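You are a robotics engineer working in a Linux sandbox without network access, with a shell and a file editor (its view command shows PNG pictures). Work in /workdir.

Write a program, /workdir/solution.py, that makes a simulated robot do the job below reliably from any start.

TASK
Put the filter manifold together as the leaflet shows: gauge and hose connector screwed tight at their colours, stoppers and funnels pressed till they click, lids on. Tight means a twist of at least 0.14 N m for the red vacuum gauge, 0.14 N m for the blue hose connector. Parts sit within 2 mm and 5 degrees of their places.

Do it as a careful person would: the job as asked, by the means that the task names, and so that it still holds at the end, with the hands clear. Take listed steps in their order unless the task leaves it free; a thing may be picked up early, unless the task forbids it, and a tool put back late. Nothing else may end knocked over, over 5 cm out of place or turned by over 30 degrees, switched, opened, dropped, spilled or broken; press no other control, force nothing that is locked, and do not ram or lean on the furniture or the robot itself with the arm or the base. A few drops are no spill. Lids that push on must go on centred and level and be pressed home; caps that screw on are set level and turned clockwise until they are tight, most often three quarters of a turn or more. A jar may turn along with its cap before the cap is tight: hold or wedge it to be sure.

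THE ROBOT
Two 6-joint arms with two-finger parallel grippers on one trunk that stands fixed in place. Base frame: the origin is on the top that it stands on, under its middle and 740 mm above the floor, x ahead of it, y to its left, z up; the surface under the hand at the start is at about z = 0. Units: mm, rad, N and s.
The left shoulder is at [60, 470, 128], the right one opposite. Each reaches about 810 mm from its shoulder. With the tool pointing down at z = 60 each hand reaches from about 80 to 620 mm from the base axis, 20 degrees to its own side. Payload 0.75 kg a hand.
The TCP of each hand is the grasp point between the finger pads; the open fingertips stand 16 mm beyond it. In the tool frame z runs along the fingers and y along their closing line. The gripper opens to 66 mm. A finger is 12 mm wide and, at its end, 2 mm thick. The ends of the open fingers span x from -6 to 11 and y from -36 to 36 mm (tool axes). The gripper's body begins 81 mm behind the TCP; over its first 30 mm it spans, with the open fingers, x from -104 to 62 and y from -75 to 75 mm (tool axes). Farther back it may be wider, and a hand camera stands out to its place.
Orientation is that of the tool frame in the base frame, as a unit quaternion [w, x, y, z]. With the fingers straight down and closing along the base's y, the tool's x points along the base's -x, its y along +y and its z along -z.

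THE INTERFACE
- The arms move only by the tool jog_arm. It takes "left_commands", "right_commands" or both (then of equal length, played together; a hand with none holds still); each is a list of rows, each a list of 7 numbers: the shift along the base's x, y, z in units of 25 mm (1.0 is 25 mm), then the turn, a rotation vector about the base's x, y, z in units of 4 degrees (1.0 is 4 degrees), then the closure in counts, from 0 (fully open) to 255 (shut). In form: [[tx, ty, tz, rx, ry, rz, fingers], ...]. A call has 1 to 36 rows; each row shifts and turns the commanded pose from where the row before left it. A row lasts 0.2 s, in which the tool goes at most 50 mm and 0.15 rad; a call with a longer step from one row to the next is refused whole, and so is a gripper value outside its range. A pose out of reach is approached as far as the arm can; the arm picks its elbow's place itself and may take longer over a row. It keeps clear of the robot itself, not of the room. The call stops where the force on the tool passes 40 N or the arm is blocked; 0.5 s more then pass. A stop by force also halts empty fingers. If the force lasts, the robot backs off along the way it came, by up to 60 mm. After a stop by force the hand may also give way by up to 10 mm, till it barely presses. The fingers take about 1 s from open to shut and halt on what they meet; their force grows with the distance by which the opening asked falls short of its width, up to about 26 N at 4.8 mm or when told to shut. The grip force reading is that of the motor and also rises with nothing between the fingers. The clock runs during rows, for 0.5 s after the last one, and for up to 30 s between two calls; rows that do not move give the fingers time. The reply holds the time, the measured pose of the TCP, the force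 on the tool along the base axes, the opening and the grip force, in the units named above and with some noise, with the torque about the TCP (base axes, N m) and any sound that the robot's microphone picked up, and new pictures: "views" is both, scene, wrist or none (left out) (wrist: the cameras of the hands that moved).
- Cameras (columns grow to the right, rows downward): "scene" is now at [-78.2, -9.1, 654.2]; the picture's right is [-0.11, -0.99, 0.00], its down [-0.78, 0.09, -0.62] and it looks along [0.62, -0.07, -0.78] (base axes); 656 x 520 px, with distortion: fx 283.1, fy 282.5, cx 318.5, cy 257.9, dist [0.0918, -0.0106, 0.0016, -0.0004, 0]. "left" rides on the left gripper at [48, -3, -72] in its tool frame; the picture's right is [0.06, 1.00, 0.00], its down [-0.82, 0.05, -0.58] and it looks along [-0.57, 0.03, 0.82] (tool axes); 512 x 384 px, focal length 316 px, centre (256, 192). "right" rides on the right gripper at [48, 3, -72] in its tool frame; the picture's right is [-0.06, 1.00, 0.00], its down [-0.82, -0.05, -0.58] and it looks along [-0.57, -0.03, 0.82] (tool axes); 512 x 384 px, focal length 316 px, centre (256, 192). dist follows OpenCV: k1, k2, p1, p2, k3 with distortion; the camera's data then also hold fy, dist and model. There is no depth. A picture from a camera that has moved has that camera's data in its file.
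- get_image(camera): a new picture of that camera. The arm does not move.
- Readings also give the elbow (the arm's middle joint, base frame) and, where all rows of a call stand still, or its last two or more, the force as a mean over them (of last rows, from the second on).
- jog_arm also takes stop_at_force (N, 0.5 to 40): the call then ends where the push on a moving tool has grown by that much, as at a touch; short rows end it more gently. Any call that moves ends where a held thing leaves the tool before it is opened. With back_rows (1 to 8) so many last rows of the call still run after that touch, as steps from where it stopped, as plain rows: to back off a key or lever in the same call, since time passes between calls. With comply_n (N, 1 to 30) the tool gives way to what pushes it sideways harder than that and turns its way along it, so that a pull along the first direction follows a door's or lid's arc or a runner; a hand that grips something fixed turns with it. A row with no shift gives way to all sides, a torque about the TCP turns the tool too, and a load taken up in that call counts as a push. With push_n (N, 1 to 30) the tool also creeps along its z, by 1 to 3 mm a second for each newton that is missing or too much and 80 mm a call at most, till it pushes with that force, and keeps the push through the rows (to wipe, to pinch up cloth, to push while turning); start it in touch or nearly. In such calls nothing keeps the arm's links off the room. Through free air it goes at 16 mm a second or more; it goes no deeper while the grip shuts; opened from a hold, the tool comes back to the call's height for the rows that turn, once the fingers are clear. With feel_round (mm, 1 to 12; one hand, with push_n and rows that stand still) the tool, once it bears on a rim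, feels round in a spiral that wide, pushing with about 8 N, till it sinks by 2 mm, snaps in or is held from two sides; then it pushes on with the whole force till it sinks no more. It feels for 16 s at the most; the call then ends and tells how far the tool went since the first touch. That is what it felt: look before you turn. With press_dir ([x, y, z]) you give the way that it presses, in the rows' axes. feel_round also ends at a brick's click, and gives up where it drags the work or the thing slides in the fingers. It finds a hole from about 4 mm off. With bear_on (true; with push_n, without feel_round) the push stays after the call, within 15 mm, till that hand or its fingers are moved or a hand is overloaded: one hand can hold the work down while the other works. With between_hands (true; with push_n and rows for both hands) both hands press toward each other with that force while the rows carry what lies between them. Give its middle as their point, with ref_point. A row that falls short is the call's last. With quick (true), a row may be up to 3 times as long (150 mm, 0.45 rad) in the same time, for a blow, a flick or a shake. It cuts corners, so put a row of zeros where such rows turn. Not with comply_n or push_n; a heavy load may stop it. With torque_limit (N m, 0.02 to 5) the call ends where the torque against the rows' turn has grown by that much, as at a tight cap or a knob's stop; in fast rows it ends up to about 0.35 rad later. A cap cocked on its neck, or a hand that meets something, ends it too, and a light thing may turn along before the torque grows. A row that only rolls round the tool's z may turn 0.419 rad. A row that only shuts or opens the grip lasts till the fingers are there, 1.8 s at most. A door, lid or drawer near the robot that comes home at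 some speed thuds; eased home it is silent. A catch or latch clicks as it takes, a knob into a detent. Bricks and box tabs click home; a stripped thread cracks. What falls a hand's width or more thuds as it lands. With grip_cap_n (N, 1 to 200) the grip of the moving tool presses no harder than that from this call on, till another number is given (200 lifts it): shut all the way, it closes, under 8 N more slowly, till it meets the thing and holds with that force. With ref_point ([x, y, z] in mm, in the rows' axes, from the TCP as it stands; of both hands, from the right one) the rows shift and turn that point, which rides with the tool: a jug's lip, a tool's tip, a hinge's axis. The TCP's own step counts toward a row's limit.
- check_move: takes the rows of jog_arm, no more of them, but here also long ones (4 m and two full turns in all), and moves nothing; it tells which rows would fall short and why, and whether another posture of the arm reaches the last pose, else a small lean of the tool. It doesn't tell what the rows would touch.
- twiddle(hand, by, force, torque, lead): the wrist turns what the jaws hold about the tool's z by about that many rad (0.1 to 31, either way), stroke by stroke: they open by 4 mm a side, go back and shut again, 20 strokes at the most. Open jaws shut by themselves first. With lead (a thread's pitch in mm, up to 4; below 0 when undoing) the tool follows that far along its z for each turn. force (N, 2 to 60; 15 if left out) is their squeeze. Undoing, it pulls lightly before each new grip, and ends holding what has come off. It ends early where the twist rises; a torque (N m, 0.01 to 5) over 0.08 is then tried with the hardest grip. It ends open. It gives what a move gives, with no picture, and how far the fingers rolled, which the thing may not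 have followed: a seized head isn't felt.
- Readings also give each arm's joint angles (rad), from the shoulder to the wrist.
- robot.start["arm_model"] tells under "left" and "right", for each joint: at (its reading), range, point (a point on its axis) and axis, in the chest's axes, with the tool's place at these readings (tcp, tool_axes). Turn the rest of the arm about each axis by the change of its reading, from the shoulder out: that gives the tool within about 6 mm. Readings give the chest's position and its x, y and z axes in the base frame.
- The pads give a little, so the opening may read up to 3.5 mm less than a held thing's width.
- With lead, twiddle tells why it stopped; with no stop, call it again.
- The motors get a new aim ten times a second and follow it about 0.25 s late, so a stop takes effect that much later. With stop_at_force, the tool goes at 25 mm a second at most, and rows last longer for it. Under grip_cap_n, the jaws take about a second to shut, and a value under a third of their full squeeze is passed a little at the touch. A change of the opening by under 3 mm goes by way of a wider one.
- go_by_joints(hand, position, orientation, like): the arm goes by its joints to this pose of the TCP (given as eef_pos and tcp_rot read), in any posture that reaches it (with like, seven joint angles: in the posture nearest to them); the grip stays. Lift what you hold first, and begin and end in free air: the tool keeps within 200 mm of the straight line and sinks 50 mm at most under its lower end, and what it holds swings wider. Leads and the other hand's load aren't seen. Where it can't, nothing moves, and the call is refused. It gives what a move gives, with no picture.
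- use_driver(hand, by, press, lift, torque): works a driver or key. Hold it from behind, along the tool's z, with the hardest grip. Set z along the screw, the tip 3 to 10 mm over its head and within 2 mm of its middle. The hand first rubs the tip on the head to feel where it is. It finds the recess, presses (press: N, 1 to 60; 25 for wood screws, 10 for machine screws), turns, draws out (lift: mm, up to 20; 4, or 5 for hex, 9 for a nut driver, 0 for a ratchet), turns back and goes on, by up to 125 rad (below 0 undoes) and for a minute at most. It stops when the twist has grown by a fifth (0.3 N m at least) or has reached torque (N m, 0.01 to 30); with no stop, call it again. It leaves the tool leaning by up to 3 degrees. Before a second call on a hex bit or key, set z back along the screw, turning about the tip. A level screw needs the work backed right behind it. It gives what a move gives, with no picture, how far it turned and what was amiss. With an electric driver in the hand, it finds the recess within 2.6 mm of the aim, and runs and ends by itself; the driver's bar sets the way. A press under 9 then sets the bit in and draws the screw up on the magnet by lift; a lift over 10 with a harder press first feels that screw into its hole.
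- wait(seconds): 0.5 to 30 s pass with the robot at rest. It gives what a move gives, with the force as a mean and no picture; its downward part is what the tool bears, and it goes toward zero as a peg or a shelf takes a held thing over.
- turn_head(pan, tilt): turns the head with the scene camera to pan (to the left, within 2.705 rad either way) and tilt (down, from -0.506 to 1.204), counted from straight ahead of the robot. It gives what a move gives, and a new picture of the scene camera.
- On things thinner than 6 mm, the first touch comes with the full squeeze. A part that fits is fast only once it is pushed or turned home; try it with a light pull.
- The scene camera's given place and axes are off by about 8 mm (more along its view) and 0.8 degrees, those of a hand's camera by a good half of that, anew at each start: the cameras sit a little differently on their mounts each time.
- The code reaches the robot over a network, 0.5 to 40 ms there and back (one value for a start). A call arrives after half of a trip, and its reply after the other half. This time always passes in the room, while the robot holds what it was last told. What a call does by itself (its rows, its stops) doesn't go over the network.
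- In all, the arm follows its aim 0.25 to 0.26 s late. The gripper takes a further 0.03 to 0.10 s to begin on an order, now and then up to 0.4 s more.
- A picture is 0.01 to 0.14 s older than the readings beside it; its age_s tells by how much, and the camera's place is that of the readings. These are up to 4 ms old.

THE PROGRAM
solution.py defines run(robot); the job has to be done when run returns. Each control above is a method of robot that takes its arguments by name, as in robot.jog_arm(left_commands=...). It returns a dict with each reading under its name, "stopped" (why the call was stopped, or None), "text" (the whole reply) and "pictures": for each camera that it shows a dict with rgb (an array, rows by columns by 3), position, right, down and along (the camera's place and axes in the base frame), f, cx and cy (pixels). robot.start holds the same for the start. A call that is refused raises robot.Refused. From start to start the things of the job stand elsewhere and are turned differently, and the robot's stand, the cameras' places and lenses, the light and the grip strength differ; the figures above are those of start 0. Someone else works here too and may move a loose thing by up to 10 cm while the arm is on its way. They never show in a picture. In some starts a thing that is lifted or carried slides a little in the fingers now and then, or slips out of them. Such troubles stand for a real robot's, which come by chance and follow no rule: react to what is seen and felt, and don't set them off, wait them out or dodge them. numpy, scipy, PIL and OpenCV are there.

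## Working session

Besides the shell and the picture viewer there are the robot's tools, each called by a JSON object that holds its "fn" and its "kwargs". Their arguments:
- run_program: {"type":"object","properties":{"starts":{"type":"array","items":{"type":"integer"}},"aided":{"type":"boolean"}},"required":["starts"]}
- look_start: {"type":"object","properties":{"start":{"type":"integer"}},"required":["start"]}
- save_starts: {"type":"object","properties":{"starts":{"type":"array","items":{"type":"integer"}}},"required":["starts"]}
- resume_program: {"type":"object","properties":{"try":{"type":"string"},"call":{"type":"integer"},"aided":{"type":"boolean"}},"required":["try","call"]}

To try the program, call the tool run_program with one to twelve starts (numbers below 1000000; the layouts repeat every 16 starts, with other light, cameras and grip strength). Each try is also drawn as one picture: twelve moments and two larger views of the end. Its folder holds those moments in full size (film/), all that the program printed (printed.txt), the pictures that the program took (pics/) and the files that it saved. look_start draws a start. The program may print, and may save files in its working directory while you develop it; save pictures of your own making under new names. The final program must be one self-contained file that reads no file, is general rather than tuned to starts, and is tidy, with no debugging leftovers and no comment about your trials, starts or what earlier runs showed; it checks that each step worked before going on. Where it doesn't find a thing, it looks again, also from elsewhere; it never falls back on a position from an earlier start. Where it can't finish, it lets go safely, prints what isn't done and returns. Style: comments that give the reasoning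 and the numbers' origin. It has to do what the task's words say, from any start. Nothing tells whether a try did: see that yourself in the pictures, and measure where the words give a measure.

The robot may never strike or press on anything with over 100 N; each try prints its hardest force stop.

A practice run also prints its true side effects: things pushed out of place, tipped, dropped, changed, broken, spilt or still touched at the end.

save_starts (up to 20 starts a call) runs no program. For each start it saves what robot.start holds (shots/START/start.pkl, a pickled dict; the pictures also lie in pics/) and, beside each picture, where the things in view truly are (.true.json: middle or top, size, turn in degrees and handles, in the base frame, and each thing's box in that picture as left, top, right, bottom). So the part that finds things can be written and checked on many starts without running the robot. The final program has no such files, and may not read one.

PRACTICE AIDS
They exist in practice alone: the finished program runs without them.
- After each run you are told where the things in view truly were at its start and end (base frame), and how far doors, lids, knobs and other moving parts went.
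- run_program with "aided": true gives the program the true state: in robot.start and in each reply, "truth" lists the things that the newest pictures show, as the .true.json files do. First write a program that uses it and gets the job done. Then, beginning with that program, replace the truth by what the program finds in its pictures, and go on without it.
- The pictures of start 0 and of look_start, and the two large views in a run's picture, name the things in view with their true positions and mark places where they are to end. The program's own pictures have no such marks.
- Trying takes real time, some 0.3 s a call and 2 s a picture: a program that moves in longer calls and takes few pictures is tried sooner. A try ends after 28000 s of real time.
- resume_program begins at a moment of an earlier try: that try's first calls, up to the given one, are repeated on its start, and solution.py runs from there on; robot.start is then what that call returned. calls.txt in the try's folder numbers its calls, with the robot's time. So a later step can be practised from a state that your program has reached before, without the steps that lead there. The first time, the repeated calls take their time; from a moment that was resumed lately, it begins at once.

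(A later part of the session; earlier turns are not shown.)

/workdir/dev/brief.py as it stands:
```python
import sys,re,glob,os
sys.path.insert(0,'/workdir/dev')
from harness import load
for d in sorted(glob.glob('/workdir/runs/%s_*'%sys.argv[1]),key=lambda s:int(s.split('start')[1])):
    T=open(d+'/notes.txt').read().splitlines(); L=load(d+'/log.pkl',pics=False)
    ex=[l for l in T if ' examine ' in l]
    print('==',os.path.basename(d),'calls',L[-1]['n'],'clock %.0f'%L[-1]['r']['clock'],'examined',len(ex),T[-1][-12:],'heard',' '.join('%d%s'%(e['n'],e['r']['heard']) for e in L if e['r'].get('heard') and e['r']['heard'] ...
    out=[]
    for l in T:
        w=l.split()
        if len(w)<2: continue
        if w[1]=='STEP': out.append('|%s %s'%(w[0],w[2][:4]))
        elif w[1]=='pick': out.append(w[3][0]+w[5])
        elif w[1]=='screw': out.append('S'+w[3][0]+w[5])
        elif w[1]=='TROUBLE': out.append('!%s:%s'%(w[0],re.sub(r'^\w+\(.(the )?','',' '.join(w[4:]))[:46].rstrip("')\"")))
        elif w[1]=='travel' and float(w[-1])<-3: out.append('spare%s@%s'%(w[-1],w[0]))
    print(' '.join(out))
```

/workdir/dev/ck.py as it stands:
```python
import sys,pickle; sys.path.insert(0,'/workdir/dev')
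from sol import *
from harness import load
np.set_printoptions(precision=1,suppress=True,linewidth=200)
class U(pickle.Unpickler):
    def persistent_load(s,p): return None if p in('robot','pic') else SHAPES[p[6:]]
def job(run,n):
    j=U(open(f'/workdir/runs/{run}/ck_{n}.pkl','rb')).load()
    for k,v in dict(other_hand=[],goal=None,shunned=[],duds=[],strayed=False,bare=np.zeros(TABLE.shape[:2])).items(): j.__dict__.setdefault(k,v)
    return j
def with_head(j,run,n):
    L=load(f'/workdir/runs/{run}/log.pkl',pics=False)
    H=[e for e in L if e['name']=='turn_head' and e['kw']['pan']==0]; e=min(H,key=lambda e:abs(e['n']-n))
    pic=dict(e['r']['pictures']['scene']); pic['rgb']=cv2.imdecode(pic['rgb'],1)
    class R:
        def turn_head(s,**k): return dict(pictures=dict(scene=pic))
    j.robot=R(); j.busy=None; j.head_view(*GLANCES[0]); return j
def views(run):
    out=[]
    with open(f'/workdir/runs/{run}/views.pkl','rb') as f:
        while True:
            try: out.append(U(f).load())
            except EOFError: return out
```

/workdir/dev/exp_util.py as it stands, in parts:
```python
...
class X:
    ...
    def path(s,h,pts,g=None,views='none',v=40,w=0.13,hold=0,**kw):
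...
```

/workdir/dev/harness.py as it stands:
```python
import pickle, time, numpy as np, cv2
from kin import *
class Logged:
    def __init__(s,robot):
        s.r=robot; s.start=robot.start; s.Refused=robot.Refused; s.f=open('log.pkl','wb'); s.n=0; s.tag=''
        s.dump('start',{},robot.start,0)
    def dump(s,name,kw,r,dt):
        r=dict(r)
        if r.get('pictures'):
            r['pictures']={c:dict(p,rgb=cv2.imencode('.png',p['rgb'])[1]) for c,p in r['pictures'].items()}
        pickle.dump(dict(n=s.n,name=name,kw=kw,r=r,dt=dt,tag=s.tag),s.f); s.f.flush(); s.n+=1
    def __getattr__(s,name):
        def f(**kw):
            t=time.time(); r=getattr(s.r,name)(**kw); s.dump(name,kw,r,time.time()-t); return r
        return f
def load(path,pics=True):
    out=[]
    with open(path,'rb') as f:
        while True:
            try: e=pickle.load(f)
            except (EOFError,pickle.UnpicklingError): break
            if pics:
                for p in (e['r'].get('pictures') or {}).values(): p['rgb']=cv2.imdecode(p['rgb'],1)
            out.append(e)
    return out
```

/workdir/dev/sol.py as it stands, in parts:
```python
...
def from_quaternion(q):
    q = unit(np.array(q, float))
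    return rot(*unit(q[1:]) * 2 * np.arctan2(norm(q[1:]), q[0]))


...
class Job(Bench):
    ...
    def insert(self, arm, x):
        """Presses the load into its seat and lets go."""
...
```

{"fn": "run_program", "kwargs": {"starts": [114,116,118,119,120,98,101,134,135,123], "aided": true}}

```text
start 114: the program ran to its end; ended at 981 s after 347 calls; force stops 0; side effects: none; picture: runs/023_start114/film.png
truly, at the start (base frame, mm): steel manifold middle [267.0, -24.0, 38.0], turned 175.0 degrees; filter base middle [419.0, 336.0, 31.0], turned 29.0 degrees; glass frit middle [319.0, 373.0, 17.0], turned -92.0 degrees; funnel lid middle [317.0, -257.0, 19.0], turned -90.0 degrees; filter base middle [526.0, 252.0, 25.0], turned -171.0 degrees; glass frit middle [316.0, 286.0, 17.0], turned -92.0 degrees; funnel lid middle [317.0, -345.0, 19.0], turned -90.0 degrees; filter base middle [373.0, 96.0, 25.0], turned -98.0 degrees; glass frit middle [314.0, 198.0, 17.0], turned -92.0 degrees; funnel lid middle [320.0, -462.0, 19.0], turned -90.0 degrees; blue stopper middle [186.0, 383.0, 16.0], turned 25.0 degrees; filter funnel middle [386.0, -148.0, 39.0], turned -96.0 degrees; blue stopper middle [117.0, 254.0, 13.0], turned 101.0 degrees; filter funnel middle [458.0, -342.0, 43.0], turned -7.0 degrees; blue stopper middle [227.0, 222.0, 19.0], turned -15.0 degrees; filter funnel middle [405.0, -433.0, 45.0], turned -90.0 degrees
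truly, at the end (base frame, mm): steel manifold middle [266.0, -27.0, 38.0], turned 174.0 degrees; filter base middle [419.0, 336.0, 31.0], turned 29.0 degrees; glass frit middle [319.0, 373.0, 17.0], turned -92.0 degrees; funnel lid middle [317.0, -257.0, 19.0], turned -90.0 degrees; filter base middle [526.0, 252.0, 25.0], turned -171.0 degrees; glass frit middle [316.0, 286.0, 17.0], turned -92.0 degrees; funnel lid middle [317.0, -345.0, 19.0], turned -90.0 degrees; filter base middle [373.0, 96.0, 25.0], turned -98.0 degrees; glass frit middle [314.0, 198.0, 17.0], turned -92.0 degrees; funnel lid middle [320.0, -462.0, 19.0], turned -90.0 degrees; blue stopper middle [186.0, 383.0, 16.0], turned 25.0 degrees; filter funnel middle [386.0, -148.0, 39.0], turned -96.0 degrees; blue stopper middle [117.0, 254.0, 13.0], turned 101.0 degrees; filter funnel middle [458.0, -342.0, 43.0], turned -7.0 degrees; blue stopper middle [227.0, 222.0, 19.0], turned -15.0 degrees; filter funnel middle [405.0, -433.0, 45.0], turned -90.0 degrees
Trying again: stopped in row 7 (right hand): the held thing left the tool; the commanded pose is now the measured one
The manifold is assembled.

start 116: the program ran to its end; ended at 694 s after 213 calls; force stops 0; side effects: none; picture: runs/023_start116/film.png
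truly, at the start (base frame, mm): steel manifold middle [329.0, -116.0, 38.0], turned 24.0 degrees; filter base middle [465.0, 386.0, 25.0], turned -176.0 degrees; glass frit middle [367.0, 323.0, 17.0], turned -90.0 degrees; funnel lid middle [367.0, -307.0, 19.0], turned -90.0 degrees; filter base middle [595.0, 244.0, 25.0], turned -88.0 degrees; glass frit middle [367.0, 235.0, 17.0], turned -90.0 degrees; funnel lid middle [367.0, -395.0, 19.0], turned -90.0 degrees; filter base middle [348.0, 58.0, 25.0], turned 56.0 degrees; glass frit middle [367.0, 147.0, 17.0], turned -90.0 degrees; funnel lid middle [389.0, -479.0, 19.0], turned -96.0 degrees; blue stopper middle [202.0, 351.0, 13.0], turned 149.0 degrees; filter funnel middle [455.0, -307.0, 45.0], turned -90.0 degrees; blue stopper middle [292.0, 206.0, 19.0], turned -104.0 degrees; filter funnel middle [517.0, -399.0, 43.0], turned -118.0 degrees; blue stopper middle [167.0, 100.0, 13.0], turned -131.0 degrees; filter funnel middle [497.0, -529.0, 42.0], turned -91.0 degrees
truly, at the end (base frame, mm): steel manifold middle [329.0, -119.0, 38.0], turned 23.0 degrees; filter base middle [465.0, 386.0, 25.0], turned -176.0 degrees; glass frit middle [367.0, 323.0, 17.0], turned -90.0 degrees; funnel lid middle [367.0, -307.0, 19.0], turned -90.0 degrees; filter base middle [595.0, 244.0, 25.0], turned -88.0 degrees; glass frit middle [367.0, 235.0, 17.0], turned -90.0 degrees; funnel lid middle [367.0, -395.0, 19.0], turned -90.0 degrees; filter base middle [348.0, 58.0, 25.0], turned 56.0 degrees; glass frit middle [367.0, 147.0, 17.0], turned -90.0 degrees; funnel lid middle [389.0, -479.0, 19.0], turned -96.0 degrees; blue stopper middle [202.0, 351.0, 13.0], turned 149.0 degrees; filter funnel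 middle [455.0, -307.0, 45.0], turned -90.0 degrees; blue stopper middle [292.0, 206.0, 19.0], turned -104.0 degrees; filter funnel middle [517.0, -399.0, 43.0], turned -118.0 degrees; blue stopper middle [167.0, 100.0, 13.0], turned -131.0 degrees; filter funnel middle [497.0, -529.0, 42.0], turned -91.0 degrees
The manifold is assembled.

start 118: the program ran to its end; ended at 833 s after 296 calls; force stops 0; side effects: none; picture: runs/023_start118/film.png
truly, at the start (base frame, mm): steel manifold middle [336.0, -68.0, 38.0], turned -173.0 degrees; filter base middle [196.0, 293.0, 25.0], turned -111.0 degrees; glass frit middle [375.0, 373.0, 17.0], turned -88.0 degrees; funnel lid middle [367.0, -257.0, 19.0], turned -90.0 degrees; filter base middle [493.0, 335.0, 31.0], turned 102.0 degrees; glass frit middle [378.0, 285.0, 17.0], turned -88.0 degrees; funnel lid middle [367.0, -345.0, 19.0], turned -90.0 degrees; filter base middle [500.0, 416.0, 31.0], turned -114.0 degrees; glass frit middle [381.0, 198.0, 17.0], turned -88.0 degrees; funnel lid middle [388.0, -474.0, 19.0], turned 18.0 degrees; blue stopper middle [270.0, 342.0, 19.0], turned 123.0 degrees; filter funnel middle [624.0, -304.0, 39.0], turned 116.0 degrees; blue stopper middle [272.0, 209.0, 19.0], turned 17.0 degrees; filter funnel middle [455.0, -345.0, 45.0], turned -90.0 degrees; blue stopper middle [181.0, 78.0, 13.0], turned -144.0 degrees; filter funnel middle [631.0, -412.0, 39.0], turned -54.0 degrees
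truly, at the end (base frame, mm): steel manifold middle [336.0, -73.0, 38.0], turned -173.0 degrees; filter base middle [196.0, 293.0, 25.0], turned -111.0 degrees; glass frit middle [375.0, 373.0, 17.0], turned -88.0 degrees; funnel lid middle [367.0, -257.0, 19.0], turned -90.0 degrees; filter base middle [493.0, 335.0, 31.0], turned 102.0 degrees; glass frit middle [378.0, 285.0, 17.0], turned -88.0 degrees; funnel lid middle [367.0, -345.0, 19.0], turned -90.0 degrees; filter base middle [500.0, 416.0, 31.0], turned -114.0 degrees; glass frit middle [381.0, 198.0, 17.0], turned -88.0 degrees; funnel lid middle [388.0, -474.0, 19.0], turned 18.0 degrees; blue stopper middle [270.0, 342.0, 19.0], turned 123.0 degrees; filter funnel middle [624.0, -304.0, 39.0], turned 116.0 degrees; blue stopper middle [272.0, 209.0, 19.0], turned 17.0 degrees; filter funnel middle [455.0, -345.0, 45.0], turned -90.0 degrees; blue stopper middle [181.0, 78.0, 13.0], turned -144.0 degrees; filter funnel middle [631.0, -412.0, 39.0], turned -54.0 degrees
The manifold is assembled.

start 119: the program ran to its end; ended at 797 s after 304 calls; force stops 0; side effects: none; picture: runs/023_start119/film.png
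truly, at the start (base frame, mm): steel manifold middle [336.0, -61.0, 38.0], turned 18.0 degrees; filter base middle [620.0, 267.0, 25.0], turned -43.0 degrees; glass frit middle [367.0, 373.0, 17.0], turned -90.0 degrees; funnel lid middle [367.0, -257.0, 19.0], turned -90.0 degrees; filter base middle [465.0, 412.0, 31.0], turned -127.0 degrees; glass frit middle [367.0, 285.0, 17.0], turned -90.0 degrees; funnel lid middle [367.0, -345.0, 19.0], turned -90.0 degrees; filter base middle [292.0, 370.0, 31.0], turned 78.0 degrees; glass frit middle [367.0, 197.0, 17.0], turned -90.0 degrees; funnel lid middle [367.0, -433.0, 19.0], turned -90.0 degrees; blue stopper middle [198.0, 404.0, 13.0], turned 99.0 degrees; filter funnel middle [449.0, -217.0, 45.0], turned 8.0 degrees; blue stopper middle [166.0, 274.0, 13.0], turned 143.0 degrees; filter funnel middle [512.0, -345.0, 43.0], turned 126.0 degrees; blue stopper middle [258.0, 222.0, 19.0], turned -56.0 degrees; filter funnel middle [475.0, -474.0, 43.0], turned -92.0 degrees
truly, at the end (base frame, mm): steel manifold middle [336.0, -66.0, 38.0], turned 17.0 degrees; filter base middle [620.0, 267.0, 25.0], turned -43.0 degrees; glass frit middle [367.0, 373.0, 17.0], turned -90.0 degrees; funnel lid middle [367.0, -257.0, 19.0], turned -90.0 degrees; filter base middle [465.0, 412.0, 31.0], turned -127.0 degrees; glass frit middle [367.0, 285.0, 17.0], turned -90.0 degrees; funnel lid middle [367.0, -345.0, 19.0], turned -90.0 degrees; filter base middle [292.0, 370.0, 31.0], turned 78.0 degrees; glass frit middle [367.0, 197.0, 17.0], turned -90.0 degrees; funnel lid middle [367.0, -433.0, 19.0], turned -90.0 degrees; blue stopper middle [198.0, 404.0, 13.0], turned 99.0 degrees; filter funnel middle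 [449.0, -217.0, 45.0], turned 8.0 degrees; blue stopper middle [166.0, 274.0, 13.0], turned 143.0 degrees; filter funnel middle [512.0, -345.0, 43.0], turned 126.0 degrees; blue stopper middle [258.0, 222.0, 19.0], turned -56.0 degrees; filter funnel middle [475.0, -474.0, 43.0], turned -92.0 degrees
The manifold is assembled.

start 120: the program ran to its end; ended at 750 s after 234 calls; force stops 0; side effects: none; picture: runs/023_start120/film.png
truly, at the start (base frame, mm): steel manifold middle [330.0, -30.0, 38.0], turned -90.0 degrees; filter base middle [429.0, 406.0, 31.0], turned -179.0 degrees; glass frit middle [367.0, 373.0, 17.0], turned -90.0 degrees; funnel lid middle [367.0, -257.0, 19.0], turned -90.0 degrees; filter base middle [441.0, -82.0, 25.0], turned 15.0 degrees; glass frit middle [367.0, 285.0, 17.0], turned -90.0 degrees; funnel lid middle [367.0, -345.0, 19.0], turned -90.0 degrees; filter base middle [443.0, 234.0, 31.0], turned -171.0 degrees; glass frit middle [367.0, 197.0, 17.0], turned -90.0 degrees; funnel lid middle [367.0, -433.0, 19.0], turned -90.0 degrees; blue stopper middle [232.0, 346.0, 15.0], turned -83.0 degrees; filter funnel middle [465.0, -189.0, 42.0], turned -41.0 degrees; blue stopper middle [250.0, 261.0, 19.0], turned 118.0 degrees; filter funnel middle [591.0, -343.0, 39.0], turned 152.0 degrees; blue stopper middle [194.0, 93.0, 13.0], turned -138.0 degrees; filter funnel middle [486.0, -483.0, 42.0], turned 82.0 degrees
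truly, at the end (base frame, mm): steel manifold middle [328.0, -29.0, 38.0], turned -89.0 degrees; filter base middle [429.0, 406.0, 31.0], turned -179.0 degrees; glass frit middle [367.0, 373.0, 17.0], turned -90.0 degrees; funnel lid middle [367.0, -257.0, 19.0], turned -90.0 degrees; filter base middle [441.0, -82.0, 25.0], turned 15.0 degrees; glass frit middle [367.0, 285.0, 17.0], turned -90.0 degrees; funnel lid middle [367.0, -345.0, 19.0], turned -90.0 degrees; filter base middle [443.0, 234.0, 31.0], turned -171.0 degrees; glass frit middle [367.0, 197.0, 17.0], turned -90.0 degrees; funnel lid middle [367.0, -433.0, 19.0], turned -90.0 degrees; blue stopper middle [232.0, 346.0, 15.0], turned -83.0 degrees; filter funnel middle [465.0, -189.0, 42.0], turned -41.0 degrees; blue stopper middle [250.0, 261.0, 19.0], turned 118.0 degrees; filter funnel middle [591.0, -343.0, 39.0], turned 152.0 degrees; blue stopper middle [194.0, 93.0, 13.0], turned -138.0 degrees; filter funnel middle [486.0, -483.0, 42.0], turned 82.0 degrees
The manifold is assembled.

start 98: the program ran to its end; ended at 950 s after 337 calls; force stops 0; side effects: none; picture: runs/023_start98/film.png
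truly, at the start (base frame, mm): steel manifold middle [267.0, -24.0, 38.0], turned 175.0 degrees; filter base middle [419.0, 336.0, 31.0], turned 29.0 degrees; glass frit middle [319.0, 373.0, 17.0], turned -92.0 degrees; funnel lid middle [317.0, -257.0, 19.0], turned -90.0 degrees; filter base middle [526.0, 252.0, 25.0], turned -171.0 degrees; glass frit middle [316.0, 286.0, 17.0], turned -92.0 degrees; funnel lid middle [317.0, -345.0, 19.0], turned -90.0 degrees; filter base middle [373.0, 96.0, 25.0], turned -98.0 degrees; glass frit middle [314.0, 198.0, 17.0], turned -92.0 degrees; funnel lid middle [320.0, -462.0, 19.0], turned -90.0 degrees; blue stopper middle [186.0, 383.0, 16.0], turned 25.0 degrees; filter funnel middle [386.0, -148.0, 39.0], turned -96.0 degrees; blue stopper middle [117.0, 254.0, 13.0], turned 101.0 degrees; filter funnel middle [458.0, -342.0, 43.0], turned -7.0 degrees; blue stopper middle [227.0, 222.0, 19.0], turned -15.0 degrees; filter funnel middle [405.0, -433.0, 45.0], turned -90.0 degrees
truly, at the end (base frame, mm): steel manifold middle [266.0, -29.0, 38.0], turned 174.0 degrees; filter base middle [419.0, 336.0, 31.0], turned 29.0 degrees; glass frit middle [319.0, 373.0, 17.0], turned -92.0 degrees; funnel lid middle [317.0, -257.0, 19.0], turned -90.0 degrees; filter base middle [526.0, 252.0, 25.0], turned -171.0 degrees; glass frit middle [316.0, 286.0, 17.0], turned -92.0 degrees; funnel lid middle [317.0, -345.0, 19.0], turned -90.0 degrees; filter base middle [373.0, 96.0, 25.0], turned -98.0 degrees; glass frit middle [314.0, 198.0, 17.0], turned -92.0 degrees; funnel lid middle [320.0, -462.0, 19.0], turned -90.0 degrees; blue stopper middle [186.0, 383.0, 16.0], turned 25.0 degrees; filter funnel middle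 [386.0, -148.0, 39.0], turned -96.0 degrees; blue stopper middle [117.0, 254.0, 13.0], turned 101.0 degrees; filter funnel middle [458.0, -342.0, 43.0], turned -7.0 degrees; blue stopper middle [227.0, 222.0, 19.0], turned -15.0 degrees; filter funnel middle [405.0, -433.0, 45.0], turned -90.0 degrees
The manifold is assembled.

start 101: the program ran to its end; ended at 747 s after 222 calls; force stops 0; side effects: none; picture: runs/023_start101/film.png
truly, at the start (base frame, mm): steel manifold middle [277.0, -27.0, 38.0], turned -87.0 degrees; filter base middle [580.0, 339.0, 25.0], turned -10.0 degrees; glass frit middle [317.0, 373.0, 17.0], turned -90.0 degrees; funnel lid middle [317.0, -257.0, 19.0], turned -90.0 degrees; filter base middle [118.0, 285.0, 25.0], turned 75.0 degrees; glass frit middle [310.0, 286.0, 17.0], turned -90.0 degrees; funnel lid middle [297.0, -354.0, 19.0], turned -91.0 degrees; filter base middle [369.0, 282.0, 22.0], turned 90.0 degrees; glass frit middle [317.0, 197.0, 17.0], turned -90.0 degrees; funnel lid middle [317.0, -433.0, 19.0], turned -90.0 degrees; blue stopper middle [206.0, 398.0, 19.0], turned -95.0 degrees; filter funnel middle [403.0, -230.0, 45.0], turned 10.0 degrees; blue stopper middle [258.0, 263.0, 19.0], turned 2.0 degrees; filter funnel middle [405.0, -345.0, 45.0], turned -90.0 degrees; blue stopper middle [96.0, 145.0, 13.0], turned -46.0 degrees; filter funnel middle [434.0, -487.0, 42.0], turned -161.0 degrees
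truly, at the end (base frame, mm): steel manifold middle [276.0, -27.0, 38.0], turned -88.0 degrees; filter base middle [580.0, 339.0, 25.0], turned -10.0 degrees; glass frit middle [317.0, 373.0, 17.0], turned -90.0 degrees; funnel lid middle [317.0, -257.0, 19.0], turned -90.0 degrees; filter base middle [118.0, 285.0, 25.0], turned 75.0 degrees; glass frit middle [310.0, 286.0, 17.0], turned -90.0 degrees; funnel lid middle [297.0, -354.0, 19.0], turned -91.0 degrees; filter base middle [369.0, 282.0, 22.0], turned 90.0 degrees; glass frit middle [317.0, 197.0, 17.0], turned -90.0 degrees; funnel lid middle [317.0, -433.0, 19.0], turned -90.0 degrees; blue stopper middle [206.0, 398.0, 19.0], turned -95.0 degrees; filter funnel middle [403.0, -230.0, 45.0], turned 10.0 degrees; blue stopper middle [258.0, 263.0, 19.0], turned 2.0 degrees; filter funnel middle [405.0, -345.0, 45.0], turned -90.0 degrees; blue stopper middle [96.0, 145.0, 13.0], turned -46.0 degrees; filter funnel middle [434.0, -487.0, 42.0], turned -161.0 degrees
The manifold is assembled.

start 134: the program ran to its end; ended at 917 s after 308 calls; force stops 0; side effects: none; picture: runs/023_start134/film.png
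truly, at the start (base frame, mm): steel manifold middle [336.0, -68.0, 38.0], turned -173.0 degrees; filter base middle [196.0, 293.0, 25.0], turned -111.0 degrees; glass frit middle [375.0, 374.0, 17.0], turned -88.0 degrees; funnel lid middle [367.0, -257.0, 19.0], turned -90.0 degrees; filter base middle [493.0, 335.0, 31.0], turned 102.0 degrees; glass frit middle [378.0, 286.0, 17.0], turned -88.0 degrees; funnel lid middle [367.0, -345.0, 19.0], turned -90.0 degrees; filter base middle [500.0, 416.0, 31.0], turned -114.0 degrees; glass frit middle [381.0, 198.0, 17.0], turned -88.0 degrees; funnel lid middle [388.0, -474.0, 19.0], turned 18.0 degrees; blue stopper middle [270.0, 342.0, 19.0], turned 123.0 degrees; filter funnel middle [624.0, -304.0, 39.0], turned 116.0 degrees; blue stopper middle [272.0, 209.0, 19.0], turned 17.0 degrees; filter funnel middle [455.0, -345.0, 45.0], turned -90.0 degrees; blue stopper middle [181.0, 78.0, 13.0], turned -144.0 degrees; filter funnel middle [631.0, -412.0, 39.0], turned -54.0 degrees
truly, at the end (base frame, mm): steel manifold middle [335.0, -81.0, 38.0], turned -175.0 degrees; filter base middle [196.0, 293.0, 25.0], turned -111.0 degrees; glass frit middle [375.0, 374.0, 17.0], turned -88.0 degrees; funnel lid middle [367.0, -257.0, 19.0], turned -90.0 degrees; filter base middle [493.0, 335.0, 31.0], turned 102.0 degrees; glass frit middle [378.0, 286.0, 17.0], turned -88.0 degrees; funnel lid middle [367.0, -345.0, 19.0], turned -90.0 degrees; filter base middle [500.0, 416.0, 31.0], turned -114.0 degrees; glass frit middle [381.0, 198.0, 17.0], turned -88.0 degrees; funnel lid middle [388.0, -474.0, 19.0], turned 18.0 degrees; blue stopper middle [270.0, 342.0, 19.0], turned 123.0 degrees; filter funnel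 middle [624.0, -304.0, 39.0], turned 116.0 degrees; blue stopper middle [272.0, 209.0, 19.0], turned 17.0 degrees; filter funnel middle [455.0, -345.0, 45.0], turned -90.0 degrees; blue stopper middle [181.0, 78.0, 13.0], turned -144.0 degrees; filter funnel middle [631.0, -412.0, 39.0], turned -54.0 degrees
The manifold is assembled.

start 135: the program ran to its end; ended at 960 s after 339 calls; force stops 0; side effects: none; picture: runs/023_start135/film.png
truly, at the start (base frame, mm): steel manifold middle [336.0, -61.0, 38.0], turned 18.0 degrees; filter base middle [620.0, 266.0, 25.0], turned -43.0 degrees; glass frit middle [367.0, 373.0, 17.0], turned -90.0 degrees; funnel lid middle [367.0, -257.0, 19.0], turned -90.0 degrees; filter base middle [465.0, 412.0, 31.0], turned -127.0 degrees; glass frit middle [367.0, 285.0, 17.0], turned -90.0 degrees; funnel lid middle [367.0, -345.0, 19.0], turned -90.0 degrees; filter base middle [292.0, 370.0, 31.0], turned 78.0 degrees; glass frit middle [367.0, 197.0, 17.0], turned -90.0 degrees; funnel lid middle [367.0, -433.0, 19.0], turned -90.0 degrees; blue stopper middle [199.0, 404.0, 13.0], turned 99.0 degrees; filter funnel middle [449.0, -217.0, 45.0], turned 8.0 degrees; blue stopper middle [166.0, 274.0, 13.0], turned 143.0 degrees; filter funnel middle [512.0, -346.0, 43.0], turned 125.0 degrees; blue stopper middle [258.0, 222.0, 19.0], turned -56.0 degrees; red vacuum gauge middle [217.0, -238.0, 21.0], turned 91.0 degrees
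truly, at the end (base frame, mm): steel manifold middle [336.0, -65.0, 38.0], turned 16.0 degrees; filter base middle [620.0, 266.0, 25.0], turned -43.0 degrees; glass frit middle [367.0, 373.0, 17.0], turned -90.0 degrees; funnel lid middle [367.0, -257.0, 19.0], turned -90.0 degrees; filter base middle [465.0, 412.0, 31.0], turned -127.0 degrees; glass frit middle [367.0, 285.0, 17.0], turned -90.0 degrees; funnel lid middle [367.0, -345.0, 19.0], turned -90.0 degrees; filter base middle [292.0, 370.0, 31.0], turned 78.0 degrees; glass frit middle [367.0, 197.0, 17.0], turned -90.0 degrees; funnel lid middle [367.0, -433.0, 19.0], turned -90.0 degrees; blue stopper middle [199.0, 404.0, 13.0], turned 99.0 degrees; filter funnel middle [449.0, -217.0, 45.0], turned 8.0 degrees; blue stopper middle [166.0, 274.0, 13.0], turned 143.0 degrees; filter funnel middle [512.0, -346.0, 43.0], turned 125.0 degrees; blue stopper middle [258.0, 222.0, 19.0], turned -56.0 degrees; filter funnel middle [475.0, -475.0, 43.0], turned -92.0 degrees
Trying again: the connector is not where it was
Trying again: out of reach
Trying again: out of reach
Trying again: out of reach
Trying again: out of reach
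Trying again: out of reach
The manifold is assembled.

start 123: the program ran to its end; ended at 768 s after 230 calls; force stops 0; side effects: none; picture: runs/023_start123/film.png
truly, at the start (base frame, mm): steel manifold middle [284.0, -82.0, 38.0], turned -91.0 degrees; filter base middle [424.0, 304.0, 31.0], turned 5.0 degrees; glass frit middle [317.0, 323.0, 17.0], turned -90.0 degrees; funnel lid middle [317.0, -307.0, 19.0], turned -90.0 degrees; filter base middle [511.0, 260.0, 25.0], turned -67.0 degrees; glass frit middle [317.0, 235.0, 17.0], turned -90.0 degrees; funnel lid middle [317.0, -395.0, 19.0], turned -90.0 degrees; filter base middle [395.0, 51.0, 25.0], turned 75.0 degrees; glass frit middle [317.0, 147.0, 17.0], turned -90.0 degrees; funnel lid middle [311.0, -519.0, 19.0], turned -152.0 degrees; blue stopper middle [258.0, 338.0, 19.0], turned 56.0 degrees; filter funnel middle [417.0, -253.0, 44.0], turned 141.0 degrees; blue stopper middle [227.0, 274.0, 19.0], turned -136.0 degrees; filter funnel middle [405.0, -395.0, 45.0], turned -90.0 degrees; blue stopper middle [201.0, 149.0, 19.0], turned -17.0 degrees; filter funnel middle [406.0, -498.0, 45.0], turned 144.0 degrees
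truly, at the end (base frame, mm): steel manifold middle [282.0, -81.0, 38.0], turned -90.0 degrees; filter base middle [424.0, 304.0, 31.0], turned 5.0 degrees; glass frit middle [317.0, 323.0, 17.0], turned -90.0 degrees; funnel lid middle [317.0, -307.0, 19.0], turned -90.0 degrees; filter base middle [511.0, 260.0, 25.0], turned -67.0 degrees; glass frit middle [317.0, 235.0, 17.0], turned -90.0 degrees; funnel lid middle [317.0, -395.0, 19.0], turned -90.0 degrees; filter base middle [395.0, 51.0, 25.0], turned 75.0 degrees; glass frit middle [317.0, 147.0, 17.0], turned -90.0 degrees; funnel lid middle [311.0, -519.0, 19.0], turned -152.0 degrees; blue stopper middle [258.0, 338.0, 19.0], turned 56.0 degrees; filter funnel middle [417.0, -253.0, 44.0], turned 141.0 degrees; blue stopper middle [227.0, 274.0, 19.0], turned -136.0 degrees; filter funnel middle [405.0, -395.0, 45.0], turned -90.0 degrees; blue stopper middle [201.0, 149.0, 19.0], turned -17.0 degrees; filter funnel middle [406.0, -498.0, 45.0], turned 144.0 degrees
The manifold is assembled.
```

```bash
cd /workdir; python dev/brief.py 023 | cut -c1-400; python - <<'E'
import sys,glob,re; sys.path.insert(0,'/workdir/dev')
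from ck import *
rows=[]
for d in sorted(glob.glob('runs/023_*')):
    up=False; tw=[]
    for l in open(d+'/notes.txt'):
        w=l.split()
        if len(w)<3: continue
        if w[1]=='screw': up=w[5]=='0'; kind=w[2]; tw.append('|')
        v=re.findall(r'\[([^\]]*)\]',l)
        if w[1]=='stroke': a=np.array(v[0].split(),float); k=int(w[2]); tw.append(0)
        if w[1]=='tighten': tw[-1]=max(tw[-1],float(w[5]))
        if up and w[1]=='turned':
            b=np.array(v[0].split(),float); rows.append((k,(a-b)[:3]))
    print(d[9:],*tw)
for k in range(4):
    A=np.array([r[1] for r in rows if r[0]==k]); print(k,len(A),'moved',A.mean(0).round(1),A.std(0).round(1),'max rise',A[:,2].max().round(1))
d='runs/023_start135'; ns=[int(l.split()[0]) for l in open(d+'/notes.txt') if 'TROUBLE' in l and "'out of reach" in l]
L=load(d+'/log.pkl',pics=False)
for n in ns:
    e=L[n]; side='left' if 'left_commands' in e['kw'] else 'right'; r=e['r']
    print(n,side,r[side+'_eef_pos'],from_quaternion(r[side+'_tcp_rot'])[:,2]*10,r[side+'_joint angles'],r[side+'_width'],[l for l in r['text'].split('\n') if 'reach' in l][0][60:330])
E
awk '$1>=140 && $1<=230' runs/023_start135/notes.txt | grep -E "plan|pick|TROUBLE|examine" | cut -c1-140 | head -40
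```

```text
== 023_start98 calls 337 clock 950 examined 23  END cpu 126 heard 
|21 gaug r10 Sr0 |170 conn r90 r-40 Sr7
== 023_start101 calls 222 clock 747 examined 18 2 END cpu 83 heard 
|21 gaug r20 Sl0 |139 conn r0 Sr0
== 023_start114 calls 347 clock 981 examined 24  END cpu 138 heard 
|21 gaug r10 Sr0 |155 conn r90 !166:stopped in row 7 (right hand): the held thing  r-50 Sl7 spare-5@205
== 023_start116 calls 213 clock 694 examined 17 3 END cpu 80 heard 
|21 gaug r0 Sr0 |136 conn r10 Sr0
== 023_start118 calls 296 clock 833 examined 18 6 END cpu 97 heard 
|21 gaug r20 Sr7 |213 conn r-50 Sr0
== 023_start119 calls 304 clock 797 examined 18 4 END cpu 81 heard 
|21 gaug r-30 Sr0 |146 conn r20 Sr11
== 023_start120 calls 234 clock 750 examined 18 4 END cpu 92 heard 
|21 gaug r30 Sl0 |148 conn r0 Sr0
== 023_start123 calls 230 clock 768 examined 19 0 END cpu 87 heard 
|21 gaug r10 Sl0 |146 conn r0 Sr0
== 023_start134 calls 308 clock 917 examined 22  END cpu 106 heard 
|21 gaug r20 Sr7 |226 conn r-50 Sr0
== 023_start135 calls 339 clock 960 examined 20  END cpu 121 heard 
|21 gaug r-30 Sr0 |146 conn r20 !147:connector is not where it was r-40 !156:out of reach r50 !164:out of reach r-50 !172:out of reach r-40 !181:out of reach r50 !190:out of reach r-50 Sr11
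start101 | 0 0 0 0.48 | 0 0 0 0.39
start114 | 0 0 0 0.56 | 0 0 0 0 0 0 0 0.14 0 0 0 0 0 0.26
start116 | 0 0 0 0.49 | 0 0 0 0.3
start118 | 0 0 0 0 0 0 0 0 0 0 0 0 0 0.3 | 0 0 0 0.3
start119 | 0 0 0 0.48 | 0 0 0 0 0 0 0 0 0 0 0 0 0.26 0.29
start120 | 0 0 0 0.38 | 0 0 0 0.34
start123 | 0 0 0 0.31 | 0 0 0 0.3
start134 | 0 0 0 0 0 0 0 0 0 0 0 0 0.29 | 0 0 0 0.31
start135 | 0 0 0 0.31 | 0 0 0 0 0 0 0 0 0 0 0 0 0.35
start98 | 0 0 0 0.29 0.36 | 0 0 0 0 0 0 0 0 0 0 0 0 0.32
0 14 moved [-0.5 -0.6 -1. ] [1.4 1.5 0.5] max rise -0.3
1 14 moved [-0.5 -0.1 -1.2] [1.5 1.5 1.1] max rise 2.4
2 14 moved [-1.1  0.  -1.4] [1.3 0.9 0.7] max rise -0.1
3 14 moved [-1.  -0.5 -1. ] [1.3 0.8 0.9] max rise 1.4
156 right [243.8, -410.7, 60.6] [ 4.9 -5.6 -6.7] [1.107, -0.159, 0.0, 2.656, -0.834, 1.197, 2.478] 39.6 ow 36 (row 36: the arm would meet the robot's body; short by 5.0 mm and 0.0 rad)
164 right [250.8, -420.4, 40.2] [ 4.2 -4.3 -8. ] [0.906, -0.246, 0.0, 2.71, -0.82, 0.963, -0.803] 39.6 ow 2 (row 2: the arm would meet the robot's body; short by 9.0 mm and 0.017 rad)
172 right [255.6, -428.6, 41.2] [ 4.3 -4.5 -7.8] [0.873, -0.248, 0.0, 2.721, -0.855, 0.955, 2.335] 39.6 ow 2 (row 2: the arm would meet the robot's body; short by 3.0 mm and 0.0 rad)
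181 right [246.4, -415.9, 49.0] [ 4.9 -5.7 -6.6] [1.087, -0.11, 0.0, 2.677, -0.873, 1.154, 2.538] 39.6 ow 1 (row 1: the arm would meet the robot's body; short by 6.0 mm and 0.0 rad)
190 right [256.9, -425.6, 35.3] [ 3.8 -4.7 -8. ] [0.852, -0.188, 0.0, 2.683, -0.817, 0.956, -0.876] 39.6 ow 1 (row 1: the arm would meet the robot's body; short by 3.0 mm and 0.017 rad)
146 plan direct 1.3 ('right', array([ 251., -407.,    6.]), 20)
146 pick connector right tilt 20
147 TROUBLE connector 138.3 Trouble('the connector is not where it was')
155 examine ['connector'] [ 279. -444.   20.] score 0.61 ('connector', array([ 290., -450.,   20.]), 90)
155 plan direct 5.8 ('right', array([ 290., -450.,   20.]), -40)
155 pick connector right tilt -40
156 TROUBLE connector 138.3 Jolt('out of reach')
160 plan direct 7.4 ('right', array([ 290., -450.,   20.]), 50)
162 plan by [315.  30.   0.] 7.4 + 4.1 ('right', 50)
162 plan by [180.  90.   0.] 7.5 + 4.1 ('right', 50)
162 plan by [135.  15.   0.] 7.4 + 4.1 ('right', 50)
162 plan by [225.   0.   0.] 8.5 + 4.1 ('right', -30)
162 plan by [ 90. 105.   0.] 7.5 + 4.2 ('right', 50)
162 plan by [  90. -105.    0.] 7.8 + 4.2 ('right', 50)
162 pick connector right tilt 50
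164 TROUBLE connector 138.3 Jolt('out of reach')
168 plan direct 7.5 ('right', array([ 289., -450.,   20.]), -50)
170 plan by [315.  30.   0.] 8.2 + 4.1 ('right', -30)
170 plan by [180.  90.   0.] 8.3 + 4.1 ('right', -30)
170 plan by [135.  15.   0.] 8.1 + 4.1 ('right', -30)
170 plan by [225.   0.   0.] 8.1 + 4.1 ('right', -30)
170 plan by [ 90. 105.   0.] 8.3 + 4.2 ('right', -30)
170 plan by [  90. -105.    0.] 8.1 + 4.2 ('right', -30)
170 pick connector right tilt -50
172 TROUBLE connector 138.3 Jolt('out of reach')
176 plan direct 9.2 ('right', array([ 288., -449.,   19.]), -40)
178 plan by [315.  30.   0.] 9.2 + 4.1 ('right', -40)
178 plan by [180.  90.   0.] 9.3 + 4.1 ('right', -40)
178 plan by [135.  15.   0.] 9.2 + 4.1 ('right', -40)
178 plan by [225.   0.   0.] 9.1 + 4.1 ('right', -40)
178 plan by [ 90. 105.   0.] 9.3 + 4.2 ('right', -40)
178 plan by [  90. -105.    0.] 9.1 + 4.2 ('right', -40)
178 pick connector right tilt -40
181 TROUBLE connector 138.3 Jolt('out of reach')
185 plan direct 10.8 ('right', array([ 288., -450.,   19.]), 50)
187 plan by [315.  30.   0.] 10.6 + 4.1 ('right', 60)
187 plan by [180.  90.   0.] 10.8 + 4.1 ('right', 60)
187 plan by [135.  15.   0.] 10.6 + 4.1 ('right', 60)
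187 plan by [225.   0.   0.] 12.1 + 4.1 ('right', -40)
187 plan by [ 90. 105.   0.] 10.7 + 4.2 ('right', 60)
```

```bash
cd /workdir && ls dev dev/src && wc -l dev/src/* && cat dev/src/50_plan*
```

```text
dev:
__pycache__
ba.py
brief.py
build.py
ck.py
colstat.py
devtail.py
e1.py
e2.py
e3.py
e4.py
ed.py
exp_util.py
fit3.py
fit_finger.py
fit_man.py
fit_parts.py
fit_parts2.py
fric.py
fric2.py
fric3.py
hand_meas.py
harness.py
heard.py
kcal.py
kerr.py
kfit.py
kin.py
lagfit.py
lagv.py
layouts.py
lint.py
phys1.py
rect.py
show.py
slide.py
sol.py
src
stiff.py
sweep1.py
sweep2.py
t_a.py
t_bias.py
t_board.py
t_body.py
t_c.py
t_c2.py
t_cal.py
t_cl2.py
t_clue.py
t_conn.py
t_empty.py
t_empty2.py
t_f.py
t_find.py
t_id2.py
t_id3.py
t_id3b.py
t_id4.py
t_id5.py
t_id6.py
t_id7.py
t_ident.py
t_insp.py
t_lid.py
t_mc.py
t_off.py
t_off2.py
t_q.py
t_q2.py
t_q3.py
t_q4.py
t_scr.py
t_stop.py
t_time.py
t_touch.py
t_two.py
t_under.py
t_wall.py
t_way.py
vis0.py

dev/src:
10_geometry.py
20_shapes.py
25_parts.py
30_vision.py
35_finding.py
40_arm.py
50_plan.py
60_bench.py
70_job.py
    99 dev/src/10_geometry.py
   142 dev/src/20_shapes.py
    59 dev/src/25_parts.py
   174 dev/src/30_vision.py
   137 dev/src/35_finding.py
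   268 dev/src/40_arm.py
    83 dev/src/50_plan.py
   349 dev/src/60_bench.py
   591 dev/src/70_job.py
  1902 total
# ---------------------------------------------------------------- room and reach

DOWN = np.diag([-1.0, 1, -1])                     # the tool's axes with the fingers straight down
# Balls (x, y, z, radius) that hold a finger, and the hand with its camera and housing.
FINGER_BALLS = np.array([(0, 1, 15, .6), (4.6, 1, 15, .6), (9.2, 1, 15, .6), (0, 3.5, 6, 3), (9, 3.5, 6, 3),
                         (-2, 6, -4, 4.5), (9, 6, -4, 4.5), (-5, 10, -17, 7), (10, 10, -17, 7), (-11, 15, -36, 11),
                         (13, 15, -36, 11), (-13, 17, -56, 14), (18, 17, -54, 14)])
HAND_BALLS = np.array([(x, y, -99, 20) for x in (-11, 11) for y in (-60, -30, 0, 30, 60)]
                      + [(52, 0, -82, 15), (35, 0, -85, 9), (-84, 0, -120, 33), (-50, 0, -125, 20),
                         (0, 0, -130, 34), (0, 0, -165, 40), (0, 0, -200, 45)])


def levelled(T):
    """The same pose of a round thing, turned about its axis so that its y axis is level."""
    y = unit(cross(UP, T[:3, 2] + 1e-6))
    return pose(T[:3, 3], np.c_[cross(y, T[:3, 2]), y, T[:3, 2]])


def hand_axes(turn, tilt):
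    """The tool's axes with the fingers tilted from straight down toward the compass direction `turn`."""
    return rot(0, 0, turn) @ rot(0, -tilt, 0) @ DOWN


def hold(kind, turn, tilt):
    """The tool's pose in the frame of a part that it grips."""
    R, grip = hand_axes(turn, tilt), grip_of(kind, tilt)
    return pose(grip.height * UP - R @ (TIP_X, 0, TIP_Z - grip.depth), R)


def wrench_hold(kind, turn, tilt):
    """A deeper grip for screwing, with the part on the axis of the wrist's roll, so that the arm can stand still."""
    R = hand_axes(turn, tilt)
    return pose(THREADED[kind] * UP - R @ (0, 0, TIP_Z - 6), R)


def backed(T, distance):
    return T @ pose(-distance * UP)


def cylinders(T, bulk):
    """Rows of (middle, axis, radius, half length)."""
    return [np.r_[apply(T, (a + b) / 2 * UP), T[:3, 2], r, (b - a) / 2] for r, a, b in bulk]


def distances(points, solids):
    """From each point to the nearest of these cylinders; below zero inside one."""
    d = points[:, None] - solids[:, :3]
    along = (d * solids[:, 3:6]).sum(2)
    out = np.sqrt(np.maximum((d * d).sum(2) - along ** 2, 0)) - solids[:, 6]
    along = abs(along) - solids[:, 7]
    return (np.hypot(out.clip(0), along.clip(0)) + np.maximum(out, along).clip(max=0)).min(1)


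def balls(arm, q, opening):
    """Rows of (middle, radius) that hold the fingers, the hand and the forearm in a posture."""
    T, _, joints = arm.true(q)
    finger = FINGER_BALLS + (0, opening / 2, 0, 0)
    hand = np.r_[finger, finger * (1, -1, 1, 1), HAND_BALLS]
    return np.r_[np.c_[apply(T, hand[:, :3]), hand[:, 3]], np.c_[np.linspace(joints[3], joints[2], 6)[1:4], [35] * 3]]


def strain(q):
    """How awkward a posture is: a stretched arm sags, and a straight or far-rolled wrist has no room to correct."""
    def over(x):
        return max(x, 0) ** 2
    return (over((0.95 - q[2]) / 0.3) + over((q[2] - 2.7) / 0.2) + over((0.65 - q[4]) / 0.2) + over((q[4] - 1.9) / 0.15)
            + over((abs(q[5]) - 2.4) / 0.3) + 0.6 * q[3] ** 2 + 0.03 * q[5] ** 2)


def best_of(options, penalty):
    """Of (cost, item) pairs, the one with the least cost plus penalty. Penalties are slow, so few are reckoned."""
    best = (np.inf, None)
    for cost, item in sorted(options, key=lambda o: o[0]):
        if cost >= best[0]:
            break
        best = min(best, (cost + penalty(item), item), key=lambda o: o[0])
    return best


def crowding(room, enough=8.0, least=1.5):
    return np.inf if room < least else 6 * (max(enough - room, 0) / (enough - least)) ** 2
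```

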